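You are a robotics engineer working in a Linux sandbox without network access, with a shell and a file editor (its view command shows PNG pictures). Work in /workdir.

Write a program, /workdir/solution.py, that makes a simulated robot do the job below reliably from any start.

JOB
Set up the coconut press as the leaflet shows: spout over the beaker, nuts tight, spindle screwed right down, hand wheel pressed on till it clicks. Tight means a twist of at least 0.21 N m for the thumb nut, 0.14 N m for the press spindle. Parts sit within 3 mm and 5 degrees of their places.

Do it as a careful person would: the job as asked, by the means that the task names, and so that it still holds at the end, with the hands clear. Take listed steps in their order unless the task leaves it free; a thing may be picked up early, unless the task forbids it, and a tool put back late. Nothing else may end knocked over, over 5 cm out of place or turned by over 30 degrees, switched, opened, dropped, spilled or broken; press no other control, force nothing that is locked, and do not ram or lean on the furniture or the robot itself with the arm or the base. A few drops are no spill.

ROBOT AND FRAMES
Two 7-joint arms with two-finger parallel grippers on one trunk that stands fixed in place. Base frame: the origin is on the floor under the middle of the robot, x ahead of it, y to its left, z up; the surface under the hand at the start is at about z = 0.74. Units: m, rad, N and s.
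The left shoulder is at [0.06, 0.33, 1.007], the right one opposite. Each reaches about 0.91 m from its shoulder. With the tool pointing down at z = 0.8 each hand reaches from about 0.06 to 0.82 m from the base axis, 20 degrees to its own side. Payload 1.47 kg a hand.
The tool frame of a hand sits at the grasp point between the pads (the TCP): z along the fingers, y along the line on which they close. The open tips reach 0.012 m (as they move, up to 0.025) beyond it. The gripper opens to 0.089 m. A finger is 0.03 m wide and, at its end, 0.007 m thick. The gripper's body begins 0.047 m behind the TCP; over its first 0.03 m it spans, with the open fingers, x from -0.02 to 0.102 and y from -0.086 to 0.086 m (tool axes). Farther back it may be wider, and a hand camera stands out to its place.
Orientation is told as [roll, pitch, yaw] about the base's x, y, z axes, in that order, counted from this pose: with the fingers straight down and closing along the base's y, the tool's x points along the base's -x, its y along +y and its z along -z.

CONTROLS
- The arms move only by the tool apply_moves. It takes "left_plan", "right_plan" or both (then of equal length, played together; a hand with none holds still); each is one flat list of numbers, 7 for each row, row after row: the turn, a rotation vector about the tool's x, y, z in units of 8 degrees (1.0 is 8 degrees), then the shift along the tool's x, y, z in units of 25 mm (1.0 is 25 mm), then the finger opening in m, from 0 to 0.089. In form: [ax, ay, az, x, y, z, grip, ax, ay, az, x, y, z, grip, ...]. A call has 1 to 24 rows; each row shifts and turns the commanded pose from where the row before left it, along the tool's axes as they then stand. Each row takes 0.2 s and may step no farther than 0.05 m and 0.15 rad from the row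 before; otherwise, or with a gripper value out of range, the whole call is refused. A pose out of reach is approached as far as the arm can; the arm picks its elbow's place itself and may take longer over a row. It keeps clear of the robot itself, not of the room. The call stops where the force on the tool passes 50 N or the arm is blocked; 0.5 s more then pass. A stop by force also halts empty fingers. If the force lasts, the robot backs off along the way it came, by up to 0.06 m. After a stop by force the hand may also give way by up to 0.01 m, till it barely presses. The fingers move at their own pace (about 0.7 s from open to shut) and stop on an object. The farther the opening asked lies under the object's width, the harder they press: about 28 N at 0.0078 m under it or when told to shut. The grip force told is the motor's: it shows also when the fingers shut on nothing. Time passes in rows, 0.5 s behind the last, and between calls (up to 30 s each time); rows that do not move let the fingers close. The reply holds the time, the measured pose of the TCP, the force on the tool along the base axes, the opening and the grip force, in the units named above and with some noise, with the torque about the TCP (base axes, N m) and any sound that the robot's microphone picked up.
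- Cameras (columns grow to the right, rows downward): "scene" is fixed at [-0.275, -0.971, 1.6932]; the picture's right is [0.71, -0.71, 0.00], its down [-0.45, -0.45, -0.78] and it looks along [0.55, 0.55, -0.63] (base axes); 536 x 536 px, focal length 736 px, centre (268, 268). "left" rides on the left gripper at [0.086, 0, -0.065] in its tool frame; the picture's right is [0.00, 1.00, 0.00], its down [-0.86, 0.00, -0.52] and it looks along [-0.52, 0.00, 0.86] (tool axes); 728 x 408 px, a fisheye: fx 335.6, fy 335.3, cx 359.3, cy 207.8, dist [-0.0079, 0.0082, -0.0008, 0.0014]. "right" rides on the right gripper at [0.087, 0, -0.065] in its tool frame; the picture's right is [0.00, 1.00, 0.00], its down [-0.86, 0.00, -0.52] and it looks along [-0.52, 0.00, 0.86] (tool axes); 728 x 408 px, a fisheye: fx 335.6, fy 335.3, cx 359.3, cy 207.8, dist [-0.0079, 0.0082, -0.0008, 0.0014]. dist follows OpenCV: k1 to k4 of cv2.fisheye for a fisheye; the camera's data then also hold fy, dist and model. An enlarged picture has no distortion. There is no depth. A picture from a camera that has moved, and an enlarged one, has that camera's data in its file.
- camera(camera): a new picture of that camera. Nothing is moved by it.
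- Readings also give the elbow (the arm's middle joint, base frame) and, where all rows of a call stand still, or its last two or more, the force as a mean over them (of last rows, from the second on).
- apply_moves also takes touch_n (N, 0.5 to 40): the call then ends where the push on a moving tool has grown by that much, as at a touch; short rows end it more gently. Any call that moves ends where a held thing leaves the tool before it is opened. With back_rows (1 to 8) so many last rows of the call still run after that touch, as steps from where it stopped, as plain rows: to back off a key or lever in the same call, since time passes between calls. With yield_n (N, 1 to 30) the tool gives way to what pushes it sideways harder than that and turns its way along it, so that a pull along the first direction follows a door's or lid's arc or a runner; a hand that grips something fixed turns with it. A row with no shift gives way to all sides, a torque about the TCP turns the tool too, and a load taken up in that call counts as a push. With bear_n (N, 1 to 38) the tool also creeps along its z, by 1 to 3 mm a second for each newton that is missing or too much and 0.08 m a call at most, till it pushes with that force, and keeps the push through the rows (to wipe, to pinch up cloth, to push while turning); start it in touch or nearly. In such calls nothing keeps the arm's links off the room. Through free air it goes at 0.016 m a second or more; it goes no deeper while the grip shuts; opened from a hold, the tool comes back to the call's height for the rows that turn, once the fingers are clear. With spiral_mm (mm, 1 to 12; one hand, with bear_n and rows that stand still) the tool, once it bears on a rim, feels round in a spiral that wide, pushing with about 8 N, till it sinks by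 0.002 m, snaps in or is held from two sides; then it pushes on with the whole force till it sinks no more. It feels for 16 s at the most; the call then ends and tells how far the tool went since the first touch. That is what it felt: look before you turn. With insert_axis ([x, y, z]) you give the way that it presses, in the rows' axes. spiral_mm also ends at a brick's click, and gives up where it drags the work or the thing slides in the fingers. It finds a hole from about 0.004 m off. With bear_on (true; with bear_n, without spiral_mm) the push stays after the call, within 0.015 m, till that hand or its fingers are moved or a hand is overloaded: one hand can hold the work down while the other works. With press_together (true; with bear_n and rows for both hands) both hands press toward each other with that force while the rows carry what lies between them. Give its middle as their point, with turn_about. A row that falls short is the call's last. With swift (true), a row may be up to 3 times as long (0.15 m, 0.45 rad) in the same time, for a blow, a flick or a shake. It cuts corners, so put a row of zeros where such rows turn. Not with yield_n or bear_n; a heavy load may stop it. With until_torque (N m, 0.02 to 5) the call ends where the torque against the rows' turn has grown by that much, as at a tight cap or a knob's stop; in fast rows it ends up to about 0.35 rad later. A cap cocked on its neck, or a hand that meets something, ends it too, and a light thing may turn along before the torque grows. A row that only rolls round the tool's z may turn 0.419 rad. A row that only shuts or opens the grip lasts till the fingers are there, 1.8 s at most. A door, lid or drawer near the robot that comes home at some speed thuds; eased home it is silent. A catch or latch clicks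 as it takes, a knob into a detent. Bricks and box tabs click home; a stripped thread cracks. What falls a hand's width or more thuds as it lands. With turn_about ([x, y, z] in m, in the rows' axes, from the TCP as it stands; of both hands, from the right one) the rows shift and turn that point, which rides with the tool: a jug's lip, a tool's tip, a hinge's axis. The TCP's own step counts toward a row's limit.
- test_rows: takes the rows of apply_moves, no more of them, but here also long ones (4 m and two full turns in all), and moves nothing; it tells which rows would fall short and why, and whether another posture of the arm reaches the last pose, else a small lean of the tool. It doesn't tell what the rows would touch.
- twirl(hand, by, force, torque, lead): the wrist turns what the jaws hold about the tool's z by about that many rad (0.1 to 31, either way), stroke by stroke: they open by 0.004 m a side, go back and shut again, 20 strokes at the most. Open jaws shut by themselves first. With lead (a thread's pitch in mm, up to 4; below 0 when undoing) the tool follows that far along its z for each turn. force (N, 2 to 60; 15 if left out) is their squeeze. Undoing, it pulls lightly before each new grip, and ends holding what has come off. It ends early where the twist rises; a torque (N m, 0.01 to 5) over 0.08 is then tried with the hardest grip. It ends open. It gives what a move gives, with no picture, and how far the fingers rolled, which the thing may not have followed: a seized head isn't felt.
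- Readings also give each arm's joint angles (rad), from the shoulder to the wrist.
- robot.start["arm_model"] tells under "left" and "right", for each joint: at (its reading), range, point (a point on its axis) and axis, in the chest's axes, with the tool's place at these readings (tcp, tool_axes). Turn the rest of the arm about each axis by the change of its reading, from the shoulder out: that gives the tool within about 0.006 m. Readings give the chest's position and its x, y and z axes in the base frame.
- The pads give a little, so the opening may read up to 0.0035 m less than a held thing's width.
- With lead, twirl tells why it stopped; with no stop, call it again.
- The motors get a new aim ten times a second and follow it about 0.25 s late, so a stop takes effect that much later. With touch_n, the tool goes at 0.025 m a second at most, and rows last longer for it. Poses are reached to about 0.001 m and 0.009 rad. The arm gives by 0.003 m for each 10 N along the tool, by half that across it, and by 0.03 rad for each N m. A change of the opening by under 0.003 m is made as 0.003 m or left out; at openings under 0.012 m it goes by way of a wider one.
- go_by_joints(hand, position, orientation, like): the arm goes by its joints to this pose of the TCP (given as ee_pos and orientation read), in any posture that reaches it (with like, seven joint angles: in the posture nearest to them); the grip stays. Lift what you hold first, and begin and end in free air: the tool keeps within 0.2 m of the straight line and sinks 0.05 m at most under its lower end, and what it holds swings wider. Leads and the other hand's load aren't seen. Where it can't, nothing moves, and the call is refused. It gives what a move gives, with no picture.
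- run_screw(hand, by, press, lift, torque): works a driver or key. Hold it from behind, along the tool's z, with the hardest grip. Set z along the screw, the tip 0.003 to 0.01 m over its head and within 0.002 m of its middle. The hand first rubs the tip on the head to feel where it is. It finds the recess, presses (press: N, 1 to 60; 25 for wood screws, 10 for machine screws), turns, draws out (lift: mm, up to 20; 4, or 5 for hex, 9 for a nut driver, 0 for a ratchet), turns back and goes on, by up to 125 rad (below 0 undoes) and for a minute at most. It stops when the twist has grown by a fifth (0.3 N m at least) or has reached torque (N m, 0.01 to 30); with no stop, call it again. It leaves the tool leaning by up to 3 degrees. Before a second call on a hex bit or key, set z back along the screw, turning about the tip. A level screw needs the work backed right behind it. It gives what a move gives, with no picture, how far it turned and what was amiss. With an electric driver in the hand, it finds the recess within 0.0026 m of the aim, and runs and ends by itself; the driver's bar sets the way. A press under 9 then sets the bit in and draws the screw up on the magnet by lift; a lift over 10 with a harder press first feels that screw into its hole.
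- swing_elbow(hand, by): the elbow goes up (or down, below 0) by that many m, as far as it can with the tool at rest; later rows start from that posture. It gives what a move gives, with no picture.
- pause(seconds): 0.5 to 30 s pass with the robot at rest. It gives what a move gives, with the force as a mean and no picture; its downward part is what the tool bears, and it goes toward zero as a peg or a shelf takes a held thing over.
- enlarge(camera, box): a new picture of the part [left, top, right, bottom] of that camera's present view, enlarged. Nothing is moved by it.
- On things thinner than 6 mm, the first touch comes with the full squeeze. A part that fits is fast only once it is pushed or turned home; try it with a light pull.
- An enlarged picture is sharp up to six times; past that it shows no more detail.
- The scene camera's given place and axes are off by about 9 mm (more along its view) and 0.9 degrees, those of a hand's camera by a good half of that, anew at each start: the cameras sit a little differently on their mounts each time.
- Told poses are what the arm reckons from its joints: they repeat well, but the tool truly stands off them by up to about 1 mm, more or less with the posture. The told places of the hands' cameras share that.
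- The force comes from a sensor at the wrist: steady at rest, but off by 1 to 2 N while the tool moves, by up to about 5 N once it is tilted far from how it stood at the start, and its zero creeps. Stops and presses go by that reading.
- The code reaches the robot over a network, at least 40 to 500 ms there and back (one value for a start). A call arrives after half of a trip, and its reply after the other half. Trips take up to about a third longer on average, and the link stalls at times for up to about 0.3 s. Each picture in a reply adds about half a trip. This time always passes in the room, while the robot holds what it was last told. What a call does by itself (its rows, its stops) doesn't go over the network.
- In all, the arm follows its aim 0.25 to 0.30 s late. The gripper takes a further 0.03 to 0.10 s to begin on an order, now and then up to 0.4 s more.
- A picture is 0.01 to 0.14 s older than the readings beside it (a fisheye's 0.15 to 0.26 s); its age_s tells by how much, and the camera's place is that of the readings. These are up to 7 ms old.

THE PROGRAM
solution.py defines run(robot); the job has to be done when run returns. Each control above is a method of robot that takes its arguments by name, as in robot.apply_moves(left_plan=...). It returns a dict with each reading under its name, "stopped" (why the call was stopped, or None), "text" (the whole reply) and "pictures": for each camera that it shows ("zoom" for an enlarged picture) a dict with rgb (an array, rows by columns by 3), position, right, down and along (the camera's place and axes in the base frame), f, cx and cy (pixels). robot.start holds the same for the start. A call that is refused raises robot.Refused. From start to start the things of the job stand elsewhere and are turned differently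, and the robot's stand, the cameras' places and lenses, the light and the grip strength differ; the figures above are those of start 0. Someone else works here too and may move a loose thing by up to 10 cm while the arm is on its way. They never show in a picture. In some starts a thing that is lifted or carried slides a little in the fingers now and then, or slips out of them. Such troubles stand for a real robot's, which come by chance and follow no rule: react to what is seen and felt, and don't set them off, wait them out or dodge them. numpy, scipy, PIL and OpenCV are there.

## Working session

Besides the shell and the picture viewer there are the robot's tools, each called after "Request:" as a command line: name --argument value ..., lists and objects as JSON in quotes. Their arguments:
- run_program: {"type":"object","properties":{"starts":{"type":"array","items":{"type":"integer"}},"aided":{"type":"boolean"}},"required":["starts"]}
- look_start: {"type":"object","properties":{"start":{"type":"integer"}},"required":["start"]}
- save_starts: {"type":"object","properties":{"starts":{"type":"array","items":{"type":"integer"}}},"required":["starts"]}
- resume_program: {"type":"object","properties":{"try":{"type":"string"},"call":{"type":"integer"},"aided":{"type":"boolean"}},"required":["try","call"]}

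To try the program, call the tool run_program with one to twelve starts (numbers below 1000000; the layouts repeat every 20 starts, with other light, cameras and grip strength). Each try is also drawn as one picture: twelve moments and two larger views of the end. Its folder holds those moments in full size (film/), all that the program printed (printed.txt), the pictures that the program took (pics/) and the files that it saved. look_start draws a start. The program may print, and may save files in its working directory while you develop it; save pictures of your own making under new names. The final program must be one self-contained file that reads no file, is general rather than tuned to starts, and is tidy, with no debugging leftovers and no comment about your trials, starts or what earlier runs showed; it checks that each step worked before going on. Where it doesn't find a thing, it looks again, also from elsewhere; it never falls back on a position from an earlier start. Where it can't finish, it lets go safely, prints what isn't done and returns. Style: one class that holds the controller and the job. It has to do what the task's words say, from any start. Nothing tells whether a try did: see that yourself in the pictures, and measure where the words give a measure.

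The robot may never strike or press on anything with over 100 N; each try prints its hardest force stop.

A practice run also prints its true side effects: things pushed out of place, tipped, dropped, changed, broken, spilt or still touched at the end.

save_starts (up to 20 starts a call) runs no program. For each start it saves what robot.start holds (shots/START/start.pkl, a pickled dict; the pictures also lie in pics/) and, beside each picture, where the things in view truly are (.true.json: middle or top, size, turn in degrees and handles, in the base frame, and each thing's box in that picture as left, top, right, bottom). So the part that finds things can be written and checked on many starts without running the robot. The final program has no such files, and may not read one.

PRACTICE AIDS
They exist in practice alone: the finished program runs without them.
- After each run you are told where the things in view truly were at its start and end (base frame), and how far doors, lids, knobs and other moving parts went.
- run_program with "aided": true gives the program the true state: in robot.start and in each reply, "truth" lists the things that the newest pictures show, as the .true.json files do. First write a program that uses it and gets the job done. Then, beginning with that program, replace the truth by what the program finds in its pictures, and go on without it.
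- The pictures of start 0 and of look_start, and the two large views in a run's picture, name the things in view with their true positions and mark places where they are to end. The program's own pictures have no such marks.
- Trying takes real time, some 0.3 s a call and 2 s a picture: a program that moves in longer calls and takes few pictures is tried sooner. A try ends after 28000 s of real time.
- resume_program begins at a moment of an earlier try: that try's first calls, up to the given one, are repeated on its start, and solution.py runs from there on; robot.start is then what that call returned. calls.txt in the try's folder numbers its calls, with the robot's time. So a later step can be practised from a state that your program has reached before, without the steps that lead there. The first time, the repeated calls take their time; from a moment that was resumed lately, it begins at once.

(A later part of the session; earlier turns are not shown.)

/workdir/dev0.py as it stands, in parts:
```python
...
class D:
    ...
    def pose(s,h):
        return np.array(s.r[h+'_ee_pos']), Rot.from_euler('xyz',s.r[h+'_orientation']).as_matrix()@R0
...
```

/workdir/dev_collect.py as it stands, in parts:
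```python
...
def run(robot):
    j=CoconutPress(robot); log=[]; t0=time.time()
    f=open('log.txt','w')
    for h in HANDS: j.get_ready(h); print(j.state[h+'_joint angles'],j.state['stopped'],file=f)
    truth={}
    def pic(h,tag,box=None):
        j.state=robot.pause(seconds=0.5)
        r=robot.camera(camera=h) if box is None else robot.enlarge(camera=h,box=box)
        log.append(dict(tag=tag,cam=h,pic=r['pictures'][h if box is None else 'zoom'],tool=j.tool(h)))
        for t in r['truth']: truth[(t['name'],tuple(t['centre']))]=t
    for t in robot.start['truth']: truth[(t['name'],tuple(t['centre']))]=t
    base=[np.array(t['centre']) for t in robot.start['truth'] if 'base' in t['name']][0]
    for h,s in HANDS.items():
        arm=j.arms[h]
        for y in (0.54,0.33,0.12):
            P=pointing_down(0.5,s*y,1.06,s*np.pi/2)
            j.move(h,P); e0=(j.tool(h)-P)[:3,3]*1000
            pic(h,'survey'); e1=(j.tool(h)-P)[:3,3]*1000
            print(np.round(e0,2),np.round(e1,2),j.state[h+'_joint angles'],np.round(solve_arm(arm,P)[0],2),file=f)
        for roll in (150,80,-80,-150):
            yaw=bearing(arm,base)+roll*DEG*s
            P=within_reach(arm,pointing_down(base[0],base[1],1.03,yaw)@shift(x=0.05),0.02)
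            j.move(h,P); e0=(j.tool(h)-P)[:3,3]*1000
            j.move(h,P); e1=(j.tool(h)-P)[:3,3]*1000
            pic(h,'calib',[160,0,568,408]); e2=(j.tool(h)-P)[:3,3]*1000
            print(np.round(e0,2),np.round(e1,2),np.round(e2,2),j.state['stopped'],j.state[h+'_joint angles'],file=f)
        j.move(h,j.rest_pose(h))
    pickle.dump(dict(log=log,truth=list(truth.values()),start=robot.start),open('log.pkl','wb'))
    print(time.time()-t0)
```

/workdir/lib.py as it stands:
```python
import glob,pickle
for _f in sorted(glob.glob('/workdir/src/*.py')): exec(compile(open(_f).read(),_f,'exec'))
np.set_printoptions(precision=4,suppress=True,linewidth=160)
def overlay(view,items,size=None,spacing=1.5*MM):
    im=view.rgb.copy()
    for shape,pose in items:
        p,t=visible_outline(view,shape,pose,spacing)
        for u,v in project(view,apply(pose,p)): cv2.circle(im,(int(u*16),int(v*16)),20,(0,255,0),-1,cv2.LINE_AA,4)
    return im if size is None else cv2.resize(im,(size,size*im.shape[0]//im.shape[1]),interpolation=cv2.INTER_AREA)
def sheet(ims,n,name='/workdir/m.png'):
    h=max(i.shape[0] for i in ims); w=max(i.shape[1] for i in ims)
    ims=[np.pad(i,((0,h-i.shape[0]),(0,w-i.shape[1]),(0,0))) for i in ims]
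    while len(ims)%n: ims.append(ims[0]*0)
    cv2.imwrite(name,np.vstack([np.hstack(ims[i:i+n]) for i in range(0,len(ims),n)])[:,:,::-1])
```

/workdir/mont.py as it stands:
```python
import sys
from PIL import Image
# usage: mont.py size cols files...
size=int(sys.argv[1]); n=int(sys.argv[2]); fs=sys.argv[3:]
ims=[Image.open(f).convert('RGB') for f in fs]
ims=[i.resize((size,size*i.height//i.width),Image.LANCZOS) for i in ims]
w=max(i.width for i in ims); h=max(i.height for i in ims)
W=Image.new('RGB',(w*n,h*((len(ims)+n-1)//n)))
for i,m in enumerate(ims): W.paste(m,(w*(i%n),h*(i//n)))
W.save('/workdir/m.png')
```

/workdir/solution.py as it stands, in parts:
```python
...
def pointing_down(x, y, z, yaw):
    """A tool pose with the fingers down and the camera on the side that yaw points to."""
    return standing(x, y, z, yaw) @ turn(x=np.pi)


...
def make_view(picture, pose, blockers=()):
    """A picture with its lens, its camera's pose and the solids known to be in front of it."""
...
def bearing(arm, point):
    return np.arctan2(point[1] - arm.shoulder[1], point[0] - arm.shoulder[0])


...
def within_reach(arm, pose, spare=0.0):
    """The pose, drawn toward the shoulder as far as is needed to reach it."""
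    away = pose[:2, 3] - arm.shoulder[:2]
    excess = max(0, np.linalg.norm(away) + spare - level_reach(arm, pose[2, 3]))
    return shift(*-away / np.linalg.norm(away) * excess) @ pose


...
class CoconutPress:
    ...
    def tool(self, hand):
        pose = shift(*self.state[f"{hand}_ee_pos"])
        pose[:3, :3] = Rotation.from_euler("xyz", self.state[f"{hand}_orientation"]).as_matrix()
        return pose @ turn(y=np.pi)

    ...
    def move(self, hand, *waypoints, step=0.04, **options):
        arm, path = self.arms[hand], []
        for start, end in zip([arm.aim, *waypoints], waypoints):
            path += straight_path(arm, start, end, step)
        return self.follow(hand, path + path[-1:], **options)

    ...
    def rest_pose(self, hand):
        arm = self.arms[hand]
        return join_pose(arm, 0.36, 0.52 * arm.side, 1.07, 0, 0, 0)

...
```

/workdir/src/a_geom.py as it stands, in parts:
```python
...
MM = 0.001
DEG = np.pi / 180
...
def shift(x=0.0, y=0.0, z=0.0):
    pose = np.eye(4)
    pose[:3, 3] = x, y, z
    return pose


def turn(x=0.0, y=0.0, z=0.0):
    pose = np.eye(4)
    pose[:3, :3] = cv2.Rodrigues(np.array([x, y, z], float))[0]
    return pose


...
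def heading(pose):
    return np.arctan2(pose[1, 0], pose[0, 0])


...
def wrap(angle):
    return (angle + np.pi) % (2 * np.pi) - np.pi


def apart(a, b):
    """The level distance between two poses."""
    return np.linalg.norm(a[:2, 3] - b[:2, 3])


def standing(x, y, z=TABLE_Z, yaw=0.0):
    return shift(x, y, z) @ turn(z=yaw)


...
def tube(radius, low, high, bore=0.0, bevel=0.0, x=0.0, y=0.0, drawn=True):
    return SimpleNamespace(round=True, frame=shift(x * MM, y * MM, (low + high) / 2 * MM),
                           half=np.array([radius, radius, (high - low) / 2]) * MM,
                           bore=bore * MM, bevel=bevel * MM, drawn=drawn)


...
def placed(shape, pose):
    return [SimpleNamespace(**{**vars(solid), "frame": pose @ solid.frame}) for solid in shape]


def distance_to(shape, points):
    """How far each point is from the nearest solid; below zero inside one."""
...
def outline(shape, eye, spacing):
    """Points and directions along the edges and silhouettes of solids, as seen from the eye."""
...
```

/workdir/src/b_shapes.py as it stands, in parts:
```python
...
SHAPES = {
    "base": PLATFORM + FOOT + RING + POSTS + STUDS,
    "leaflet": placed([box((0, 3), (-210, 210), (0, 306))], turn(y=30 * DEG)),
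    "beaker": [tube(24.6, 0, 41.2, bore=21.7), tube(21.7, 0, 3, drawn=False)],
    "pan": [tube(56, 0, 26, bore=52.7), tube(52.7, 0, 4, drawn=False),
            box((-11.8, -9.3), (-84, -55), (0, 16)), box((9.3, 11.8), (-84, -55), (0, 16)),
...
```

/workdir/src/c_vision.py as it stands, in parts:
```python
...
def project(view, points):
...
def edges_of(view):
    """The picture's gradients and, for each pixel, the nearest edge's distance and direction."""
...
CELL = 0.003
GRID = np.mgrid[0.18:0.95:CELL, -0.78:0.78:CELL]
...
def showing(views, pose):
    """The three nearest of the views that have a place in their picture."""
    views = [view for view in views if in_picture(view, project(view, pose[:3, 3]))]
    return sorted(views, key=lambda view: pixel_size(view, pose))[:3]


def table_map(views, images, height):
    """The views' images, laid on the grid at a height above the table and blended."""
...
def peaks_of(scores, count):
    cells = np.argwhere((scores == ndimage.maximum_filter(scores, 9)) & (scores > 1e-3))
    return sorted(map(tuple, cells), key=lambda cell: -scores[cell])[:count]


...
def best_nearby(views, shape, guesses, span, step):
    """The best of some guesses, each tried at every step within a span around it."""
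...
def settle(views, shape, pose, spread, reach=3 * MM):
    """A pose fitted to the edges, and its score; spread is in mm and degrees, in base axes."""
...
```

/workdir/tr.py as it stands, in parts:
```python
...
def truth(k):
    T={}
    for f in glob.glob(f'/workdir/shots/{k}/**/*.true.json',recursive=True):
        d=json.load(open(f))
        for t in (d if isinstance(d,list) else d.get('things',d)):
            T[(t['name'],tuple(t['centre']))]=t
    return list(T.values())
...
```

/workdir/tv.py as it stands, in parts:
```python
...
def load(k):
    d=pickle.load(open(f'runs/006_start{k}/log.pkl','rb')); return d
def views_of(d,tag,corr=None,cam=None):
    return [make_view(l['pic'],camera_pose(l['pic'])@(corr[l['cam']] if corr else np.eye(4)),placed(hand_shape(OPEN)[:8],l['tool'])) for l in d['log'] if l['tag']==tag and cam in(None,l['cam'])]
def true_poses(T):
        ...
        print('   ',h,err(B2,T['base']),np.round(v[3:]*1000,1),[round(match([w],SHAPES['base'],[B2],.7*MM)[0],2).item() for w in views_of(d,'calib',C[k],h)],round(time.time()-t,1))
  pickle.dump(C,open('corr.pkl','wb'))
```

View /workdir/m.png

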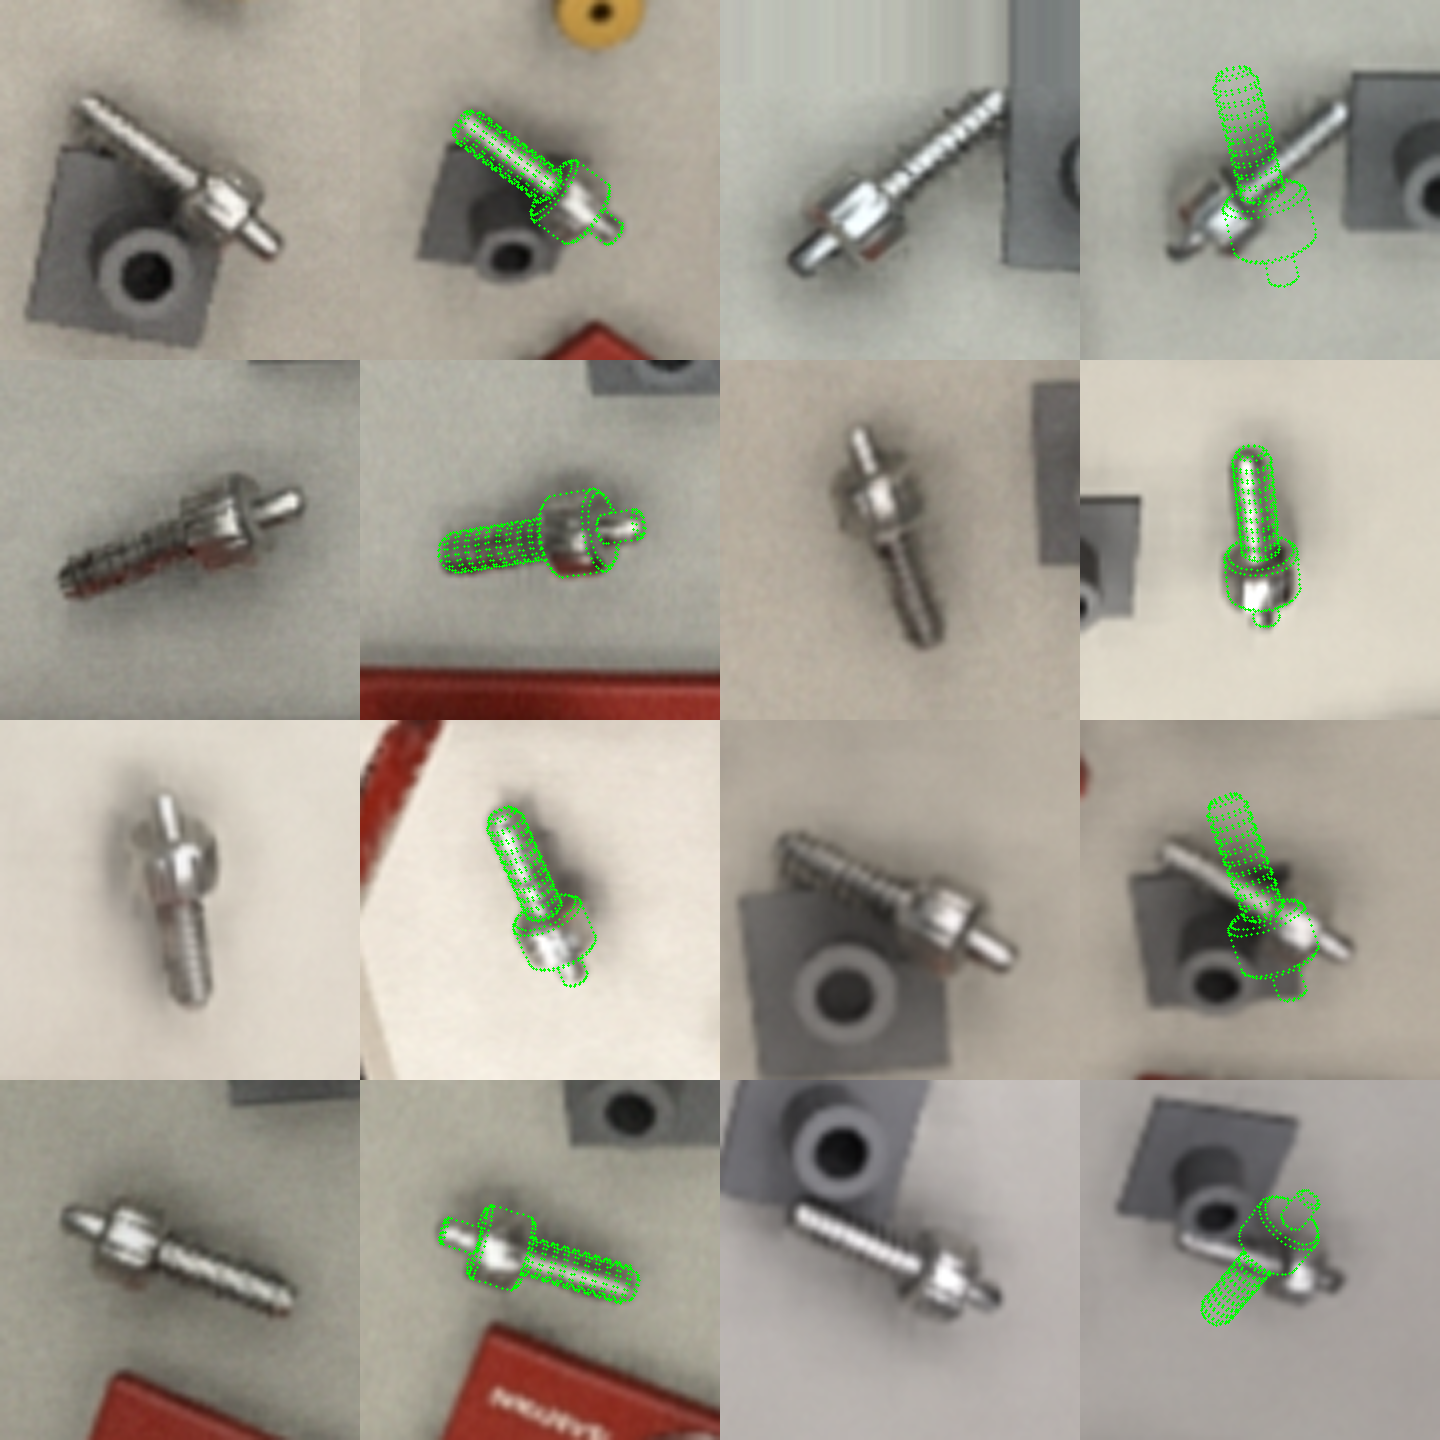

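```bash
cd /workdir && cat > tv4.py <<'E'
from tv import *
C=pickle.load(open('corr.pkl','rb'))
def lying(place,tilt=81*DEG):
    return place@shift(z=.0115)@turn(y=tilt)@shift(z=-.0365)
def covered(view,solids):
    mask=np.zeros(view.rgb.shape[:2],np.uint8)
    for solid in solids:
        px=project(view,outline([solid],view.pose[:3,3],5*MM)[0])
        cv2.fillConvexPoly(mask,cv2.convexHull(np.int32(px.clip(-5000,5000))),1)
    return cv2.dilate(mask,np.ones((9,9)))>0
def template_peaks(table,shape,z,yaws,count,band):
    offsets=np.mgrid[-55:56,-55:56].reshape(2,-1).T*CELL
    pts=np.c_[offsets,np.full(len(offsets),z)]
    scores=[]
    for yaw in yaws:
        beyond=distance_to(placed(shape,turn(z=yaw)),pts).reshape(111,111)
        inside,border=beyond<0,(beyond>CELL)&(beyond<band)
        scores.append(cv2.filter2D(table,-1,inside/inside.sum()-border/border.sum(),borderType=cv2.BORDER_CONSTANT))
    best=np.argmax(scores,0); m=np.max(scores,0)
    return [(standing(GRID[0][c],GRID[1][c],yaw=yaws[best[c]]),m[c]) for c in peaks_of(m,count)]
PLAIN=[tube(13.5, 42, 60), tube(4.8, 59, 73),tube(6.5, 0, 43)]
ims=[]
for k in K:
    d=load(k); T=true_poses(d['truth']); V=views_of(d,'survey',C[k])
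    for v in V: v.blockers+=placed(SHAPES['base'],T['base'])+placed(SHAPES['leaflet'],T['leaflet']); edges_of(v)
    t=time.time()
    known=sum([placed(SHAPES[n.rstrip('12')],T[n]) for n in T if n.rstrip('12') in SHAPES and n!='spindle'],[])
    contrast=[np.clip(np.hypot(e.gx,e.gy).mean(2)-e.floor,0,4)/4*~covered(v,known+v.blockers[:8]) for v,e in zip(V,map(edges_of,V))]
    busy=table_map(V,contrast,.012)
    ims.append(np.uint8(np.dstack([busy]*3)*255))
    R=[]
    c=T['spindle']@shift(z=.0365)
    for g,b in template_peaks(busy,placed(PLAIN,turn(y=np.pi/2)@shift(z=-.0365)),0,np.arange(0,360,10)*DEG,5,.015):
        near=showing(V,g)
        p=best_nearby(near,PLAIN,[lying(g@turn(z=a*DEG)) for a in (-8,0,8,172,180,188)],6*MM,2*MM)
        p,s=settle(near,PLAIN,p,(4,4,1,3,3,5))
        R.append((round(float(b),2),round(float(s),2),round(apart(g,c)*1000),round(apart(p@shift(z=.0365),c)*1000),round(wrap(heading(g)-heading(T['spindle']))/DEG),round(wrap(np.arctan2(p[1,2],p[0,2])-heading(T['spindle']))/DEG)))
    print(k,R,round(time.time()-t,1))
sheet(ims,3)
E
python3 tv4.py
```

```text
0 [(0.6, 0.1, 890, 893, 33, 32), (0.58, 0.09, 492, 490, -57, 116), (0.58, 0.11, 898, 903, -147, 32), (0.58, 0.1, 881, 886, 33, 25), (0.58, 0.1, 760, 761, 123, -56)] 3.9
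2 [(0.69, 0.24, 4, 1, -54, -63), (0.58, 0.08, 410, 414, 166, 155), (0.57, 0.07, 796, 794, 166, -6), (0.57, 0.08, 412, 417, -14, 155), (0.56, 0.05, 650, 649, -14, 159)] 4.1
3 [(0.66, 0.25, 2, 1, 4, 4), (0.65, 0.21, 528, 529, -16, -16), (0.56, 0.15, 781, 784, -16, -15), (0.52, 0.09, 788, 787, -176, -3), (0.49, 0.15, 697, 700, 74, -114)] 4.0
5 [(0.69, 0.18, 481, 484, -100, 79), (0.68, 0.3, 2, 2, 0, 0), (0.65, 0.15, 450, 452, -100, 79), (0.63, 0.14, 442, 442, -100, 79), (0.59, 0.15, 444, 447, 80, -98)] 4.0
9 [(0.68, 0.18, 433, 434, -107, 71), (0.66, 0.12, 508, 506, 73, -115), (0.66, 0.11, 519, 515, 73, -115), (0.65, 0.15, 531, 532, 73, -106), (0.65, 0.15, 443, 443, -107, 71)] 3.9
12 [(0.69, 0.14, 424, 426, 70, 70), (0.68, 0.13, 460, 464, -110, 70), (0.67, 0.13, 442, 443, -110, 69), (0.64, 0.17, 415, 418, 70, -110), (0.55, 0.07, 458, 456, -20, 152)] 4.0
16 [(0.71, 0.21, 2, 1, 7, -2), (0.51, 0.2, 494, 492, 27, -152), (0.5, 0.18, 487, 485, -153, -152), (0.48, 0.16, 487, 487, 27, -154), (0.47, 0.13, 695, 691, 27, 23)] 3.7
17 [(0.63, 0.22, 530, 529, -66, -67), (0.62, 0.22, 519, 522, 104, -67), (0.57, 0.14, 855, 859, 114, -65), (0.57, 0.16, 571, 567, 114, -66), (0.57, 0.21, 7, 2, -76, -87)] 3.9
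```

View /workdir/m.png

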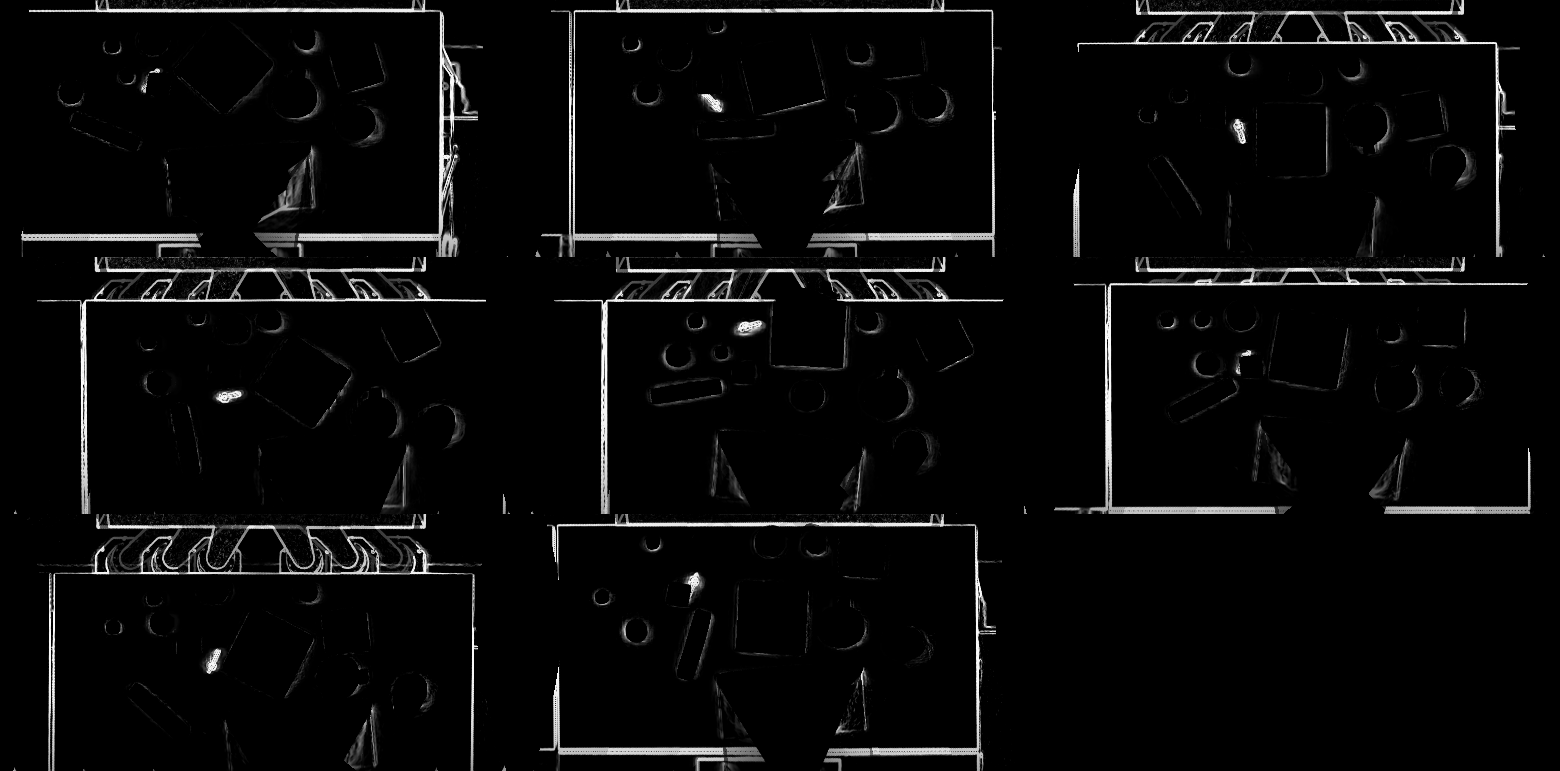

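```bash
cd /workdir && for r in 010 013 019 020 021 022 023; do echo $r $(ls runs/${r}_start1/pics/*.png | xargs -n1 basename | tr '\n' ' '); done; cat runs/019_start1/pics/$(ls runs/019_start1/pics | grep zoom.json | head -1); python3 -c "
import pickle;print(pickle.load(open('mount2.pkl','rb')))"; python3 mont.py 360 5 runs/019_start1/pics/*zoom.png runs/020_start1/pics/*zoom.png runs/021_start1/pics/*zoom.png runs/022_start1/pics/*zoom.png runs/023_start1/pics/*zoom.png
```

```text
010 000_left.png 000_right.png 000_scene.png 013_zoom.png 018_zoom.png 022_zoom.png 027_zoom.png 036_zoom.png 041_zoom.png 045_zoom.png 049_zoom.png 058_zoom.png 063_zoom.png 067_zoom.png 072_zoom.png 081_zoom.png 086_zoom.png 090_zoom.png 094_zoom.png 104_zoom.png 109_zoom.png 112_zoom.png 117_zoom.png 125_zoom.png 130_zoom.png 133_zoom.png 138_zoom.png
013 084_zoom.png 089_zoom.png 093_zoom.png 096_zoom.png 100_zoom.png 109_zoom.png 114_zoom.png 117_zoom.png 122_zoom.png 130_zoom.png 135_zoom.png 138_zoom.png 143_zoom.png 151_zoom.png 156_zoom.png 159_zoom.png
019 254_zoom.png 258_zoom.png 261_zoom.png 267_zoom.png
020 269_zoom.png 271_zoom.png 274_zoom.png 276_zoom.png 278_zoom.png 282_zoom.png
021 253_zoom.png 261_zoom.png 263_zoom.png 265_zoom.png 267_zoom.png 269_zoom.png 274_zoom.png 280_zoom.png 287_zoom.png 294_zoom.png 300_zoom.png 307_zoom.png 313_zoom.png 319_zoom.png
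022 321_zoom.png 324_zoom.png 328_zoom.png 331_zoom.png 334_zoom.png 336_zoom.png 338_zoom.png 343_zoom.png 347_zoom.png 349_zoom.png 351_zoom.png 353_zoom.png 355_zoom.png
023 080_zoom.png 086_zoom.png 090_zoom.png 096_zoom.png 099_zoom.png 105_zoom.png 108_zoom.png 113_zoom.png 115_zoom.png 117_zoom.png 122_zoom.png 124_zoom.png 126_zoom.png 131_zoom.png 133_zoom.png 135_zoom.png 139_zoom.png 142_zoom.png 144_zoom.png 148_zoom.png 150_zoom.png 153_zoom.png 157_zoom.png 159_zoom.png 161_zoom.png 166_zoom.png 168_zoom.png 170_zoom.png 175_zoom.png 177_zoom.png
{"position": [0.3166, -0.0485, 0.907], "right": [-0.8997, 0.4366, -0.0018], "down": [0.4345, 0.8958, 0.0945], "along": [0.0428, 0.0842, -0.9955], "f": 438.2, "cx": 352.4, "cy": 373.2, "age_s": 0.21}{'right': array([[ 0.99995903, -0.00896556, -0.00124897, -0.00195394],
       [ 0.00896188,  0.99995557, -0.00292179,  0.00260238],
       [ 0.00127511,  0.00291048,  0.99999495, -0.00140662],
       [ 0.        ,  0.        ,  0.        ,  1.        ]]), 'left': array([[ 9.99972984e-01,  6.33695569e-03, -3.72478330e-03,
        -7.02620326e-04],
       [-6.37943710e-03,  9.99913453e-01, -1.15060417e-02,
         2.31296018e-03],
       [ 3.65154766e-03,  1.15294929e-02,  9.99926866e-01,
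         4.72633338e-03],
       [ 0.00000000e+00,  0.00000000e+00,  0.00000000e+00,
         1.00000000e+00]])}
```

View /workdir/m.png

```text
read_image /workdir/m.png failed: ret.returncode=1, ret.stderr=b'convert: the picture is 1800x5040 pixels; each side may be at most 4096\n'
```

```bash
cd /workdir && python3 mont.py 360 5 runs/019_start1/pics/*zoom.png runs/020_start1/pics/{269,278}*zoom.png runs/021_start1/pics/{253,261,263,265,269,274,319}*zoom.png runs/022_start1/pics/{321,324,328,331,338,343,355}*zoom.png
```

```text
(no output)
```

View /workdir/m.png

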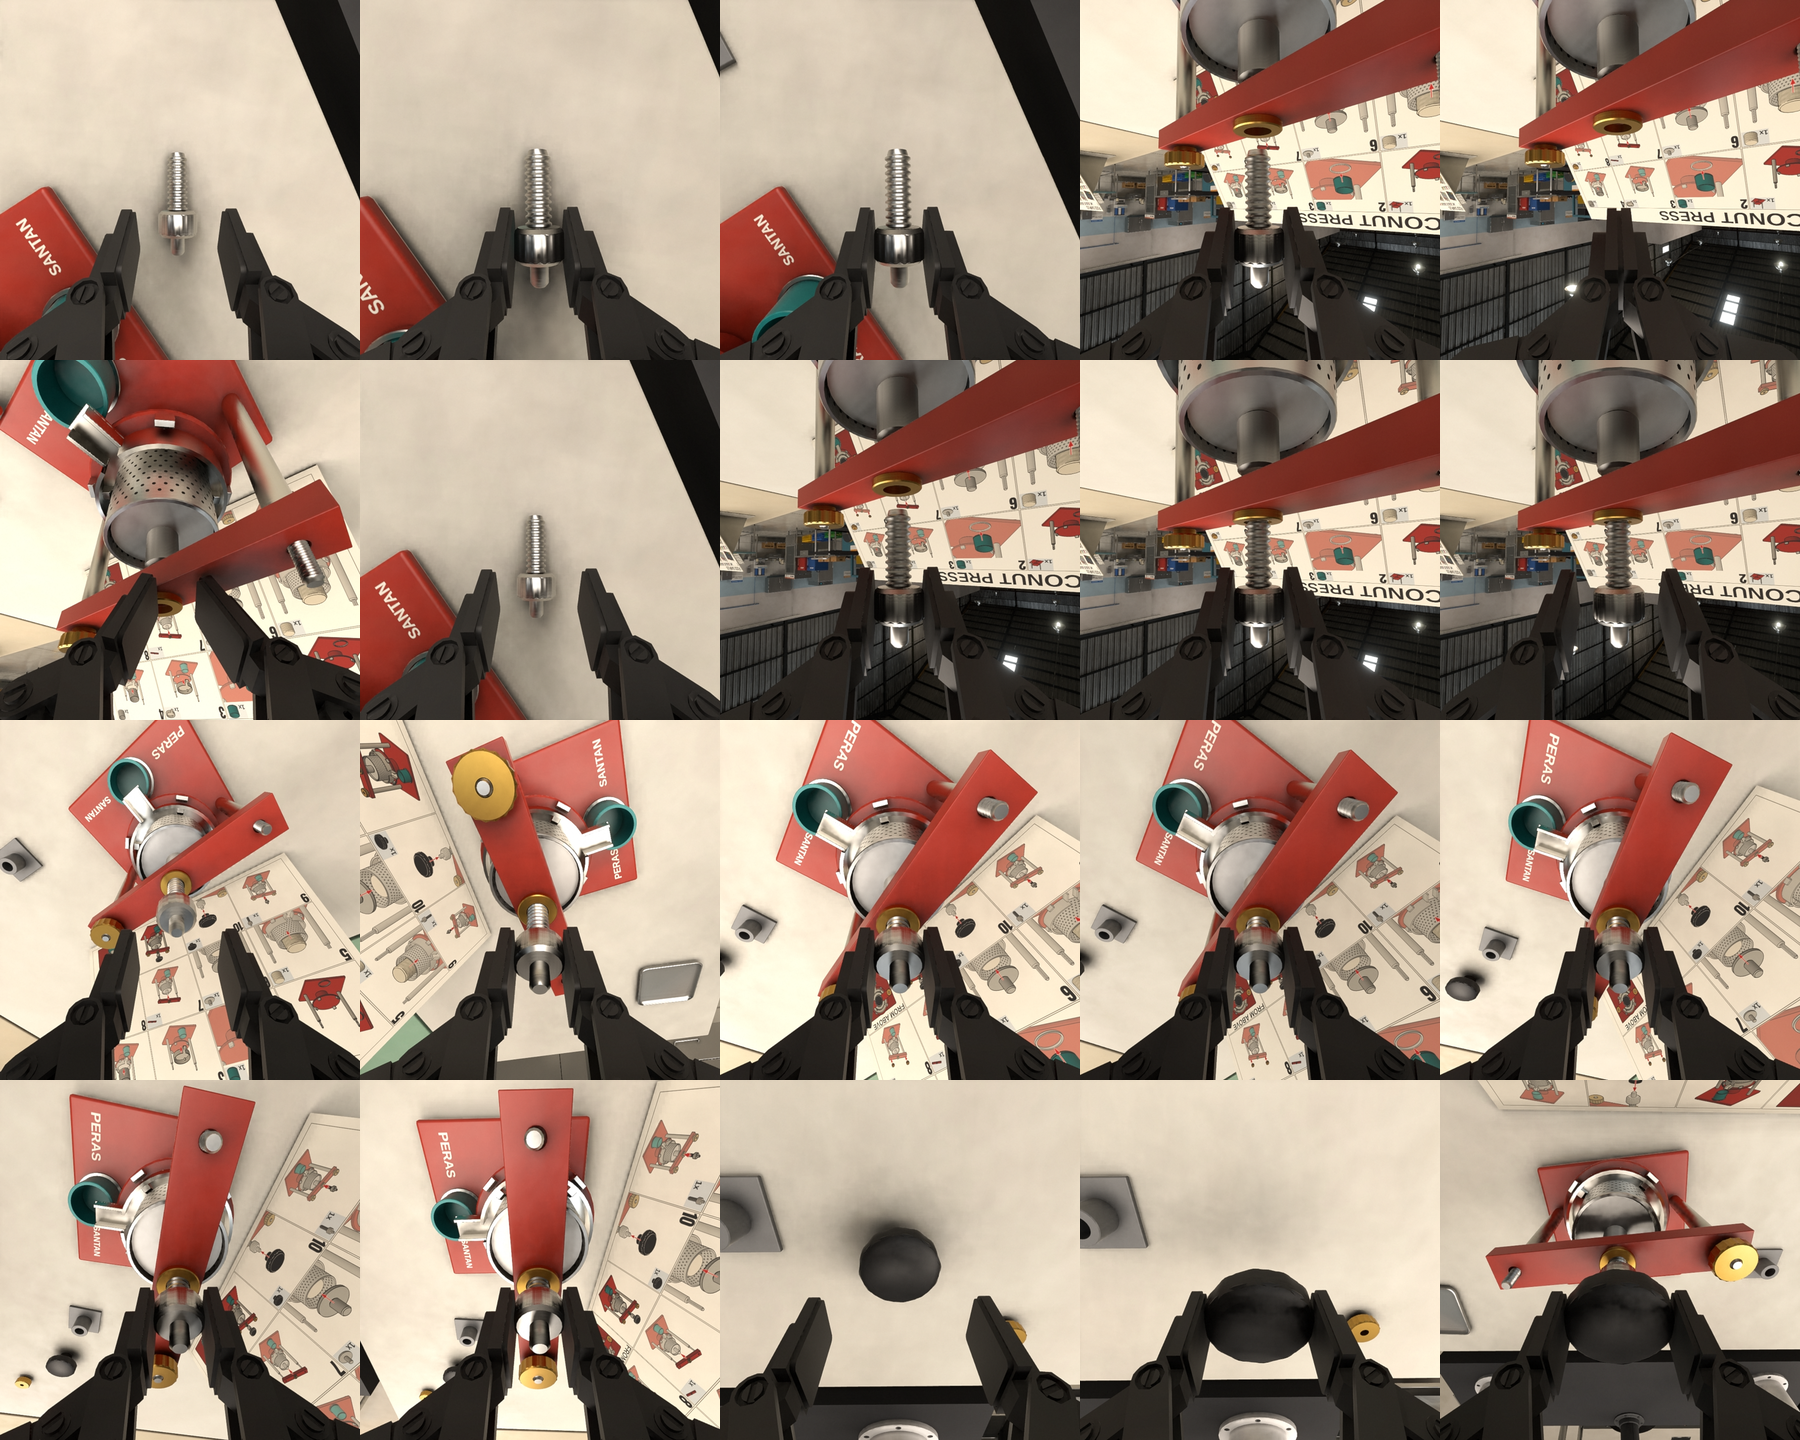

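```bash
cd /workdir && python3 - <<'E'
s=open('dev_collect.py').read()
s=s.replace("""        j.move(h,j.rest_pose(h))
""","""        if h=='right':
            c=[t for t in truth.values() if t['name']=='press spindle'][-1]['centre']
            for roll in (-120,0,120):
                P=within_reach(arm,pointing_down(c[0],c[1],1.03,bearing(arm,c)+roll*DEG)@shift(x=0.02),0.02)
                j.move(h,P)
                u=project(make_view(arm.lens,j.tool(h)@arm.mount),np.array(c)); u=np.clip(u,90,[638,318])
                pic(h,'spindle',[int(a) for a in np.r_[u-90,u+90]])
            continue
        j.move(h,j.rest_pose(h))
""")
open('dev_collect.py','w').write(s)
E
cat src/*.py dev_collect.py > solution.py
```

```text
(no output)
```

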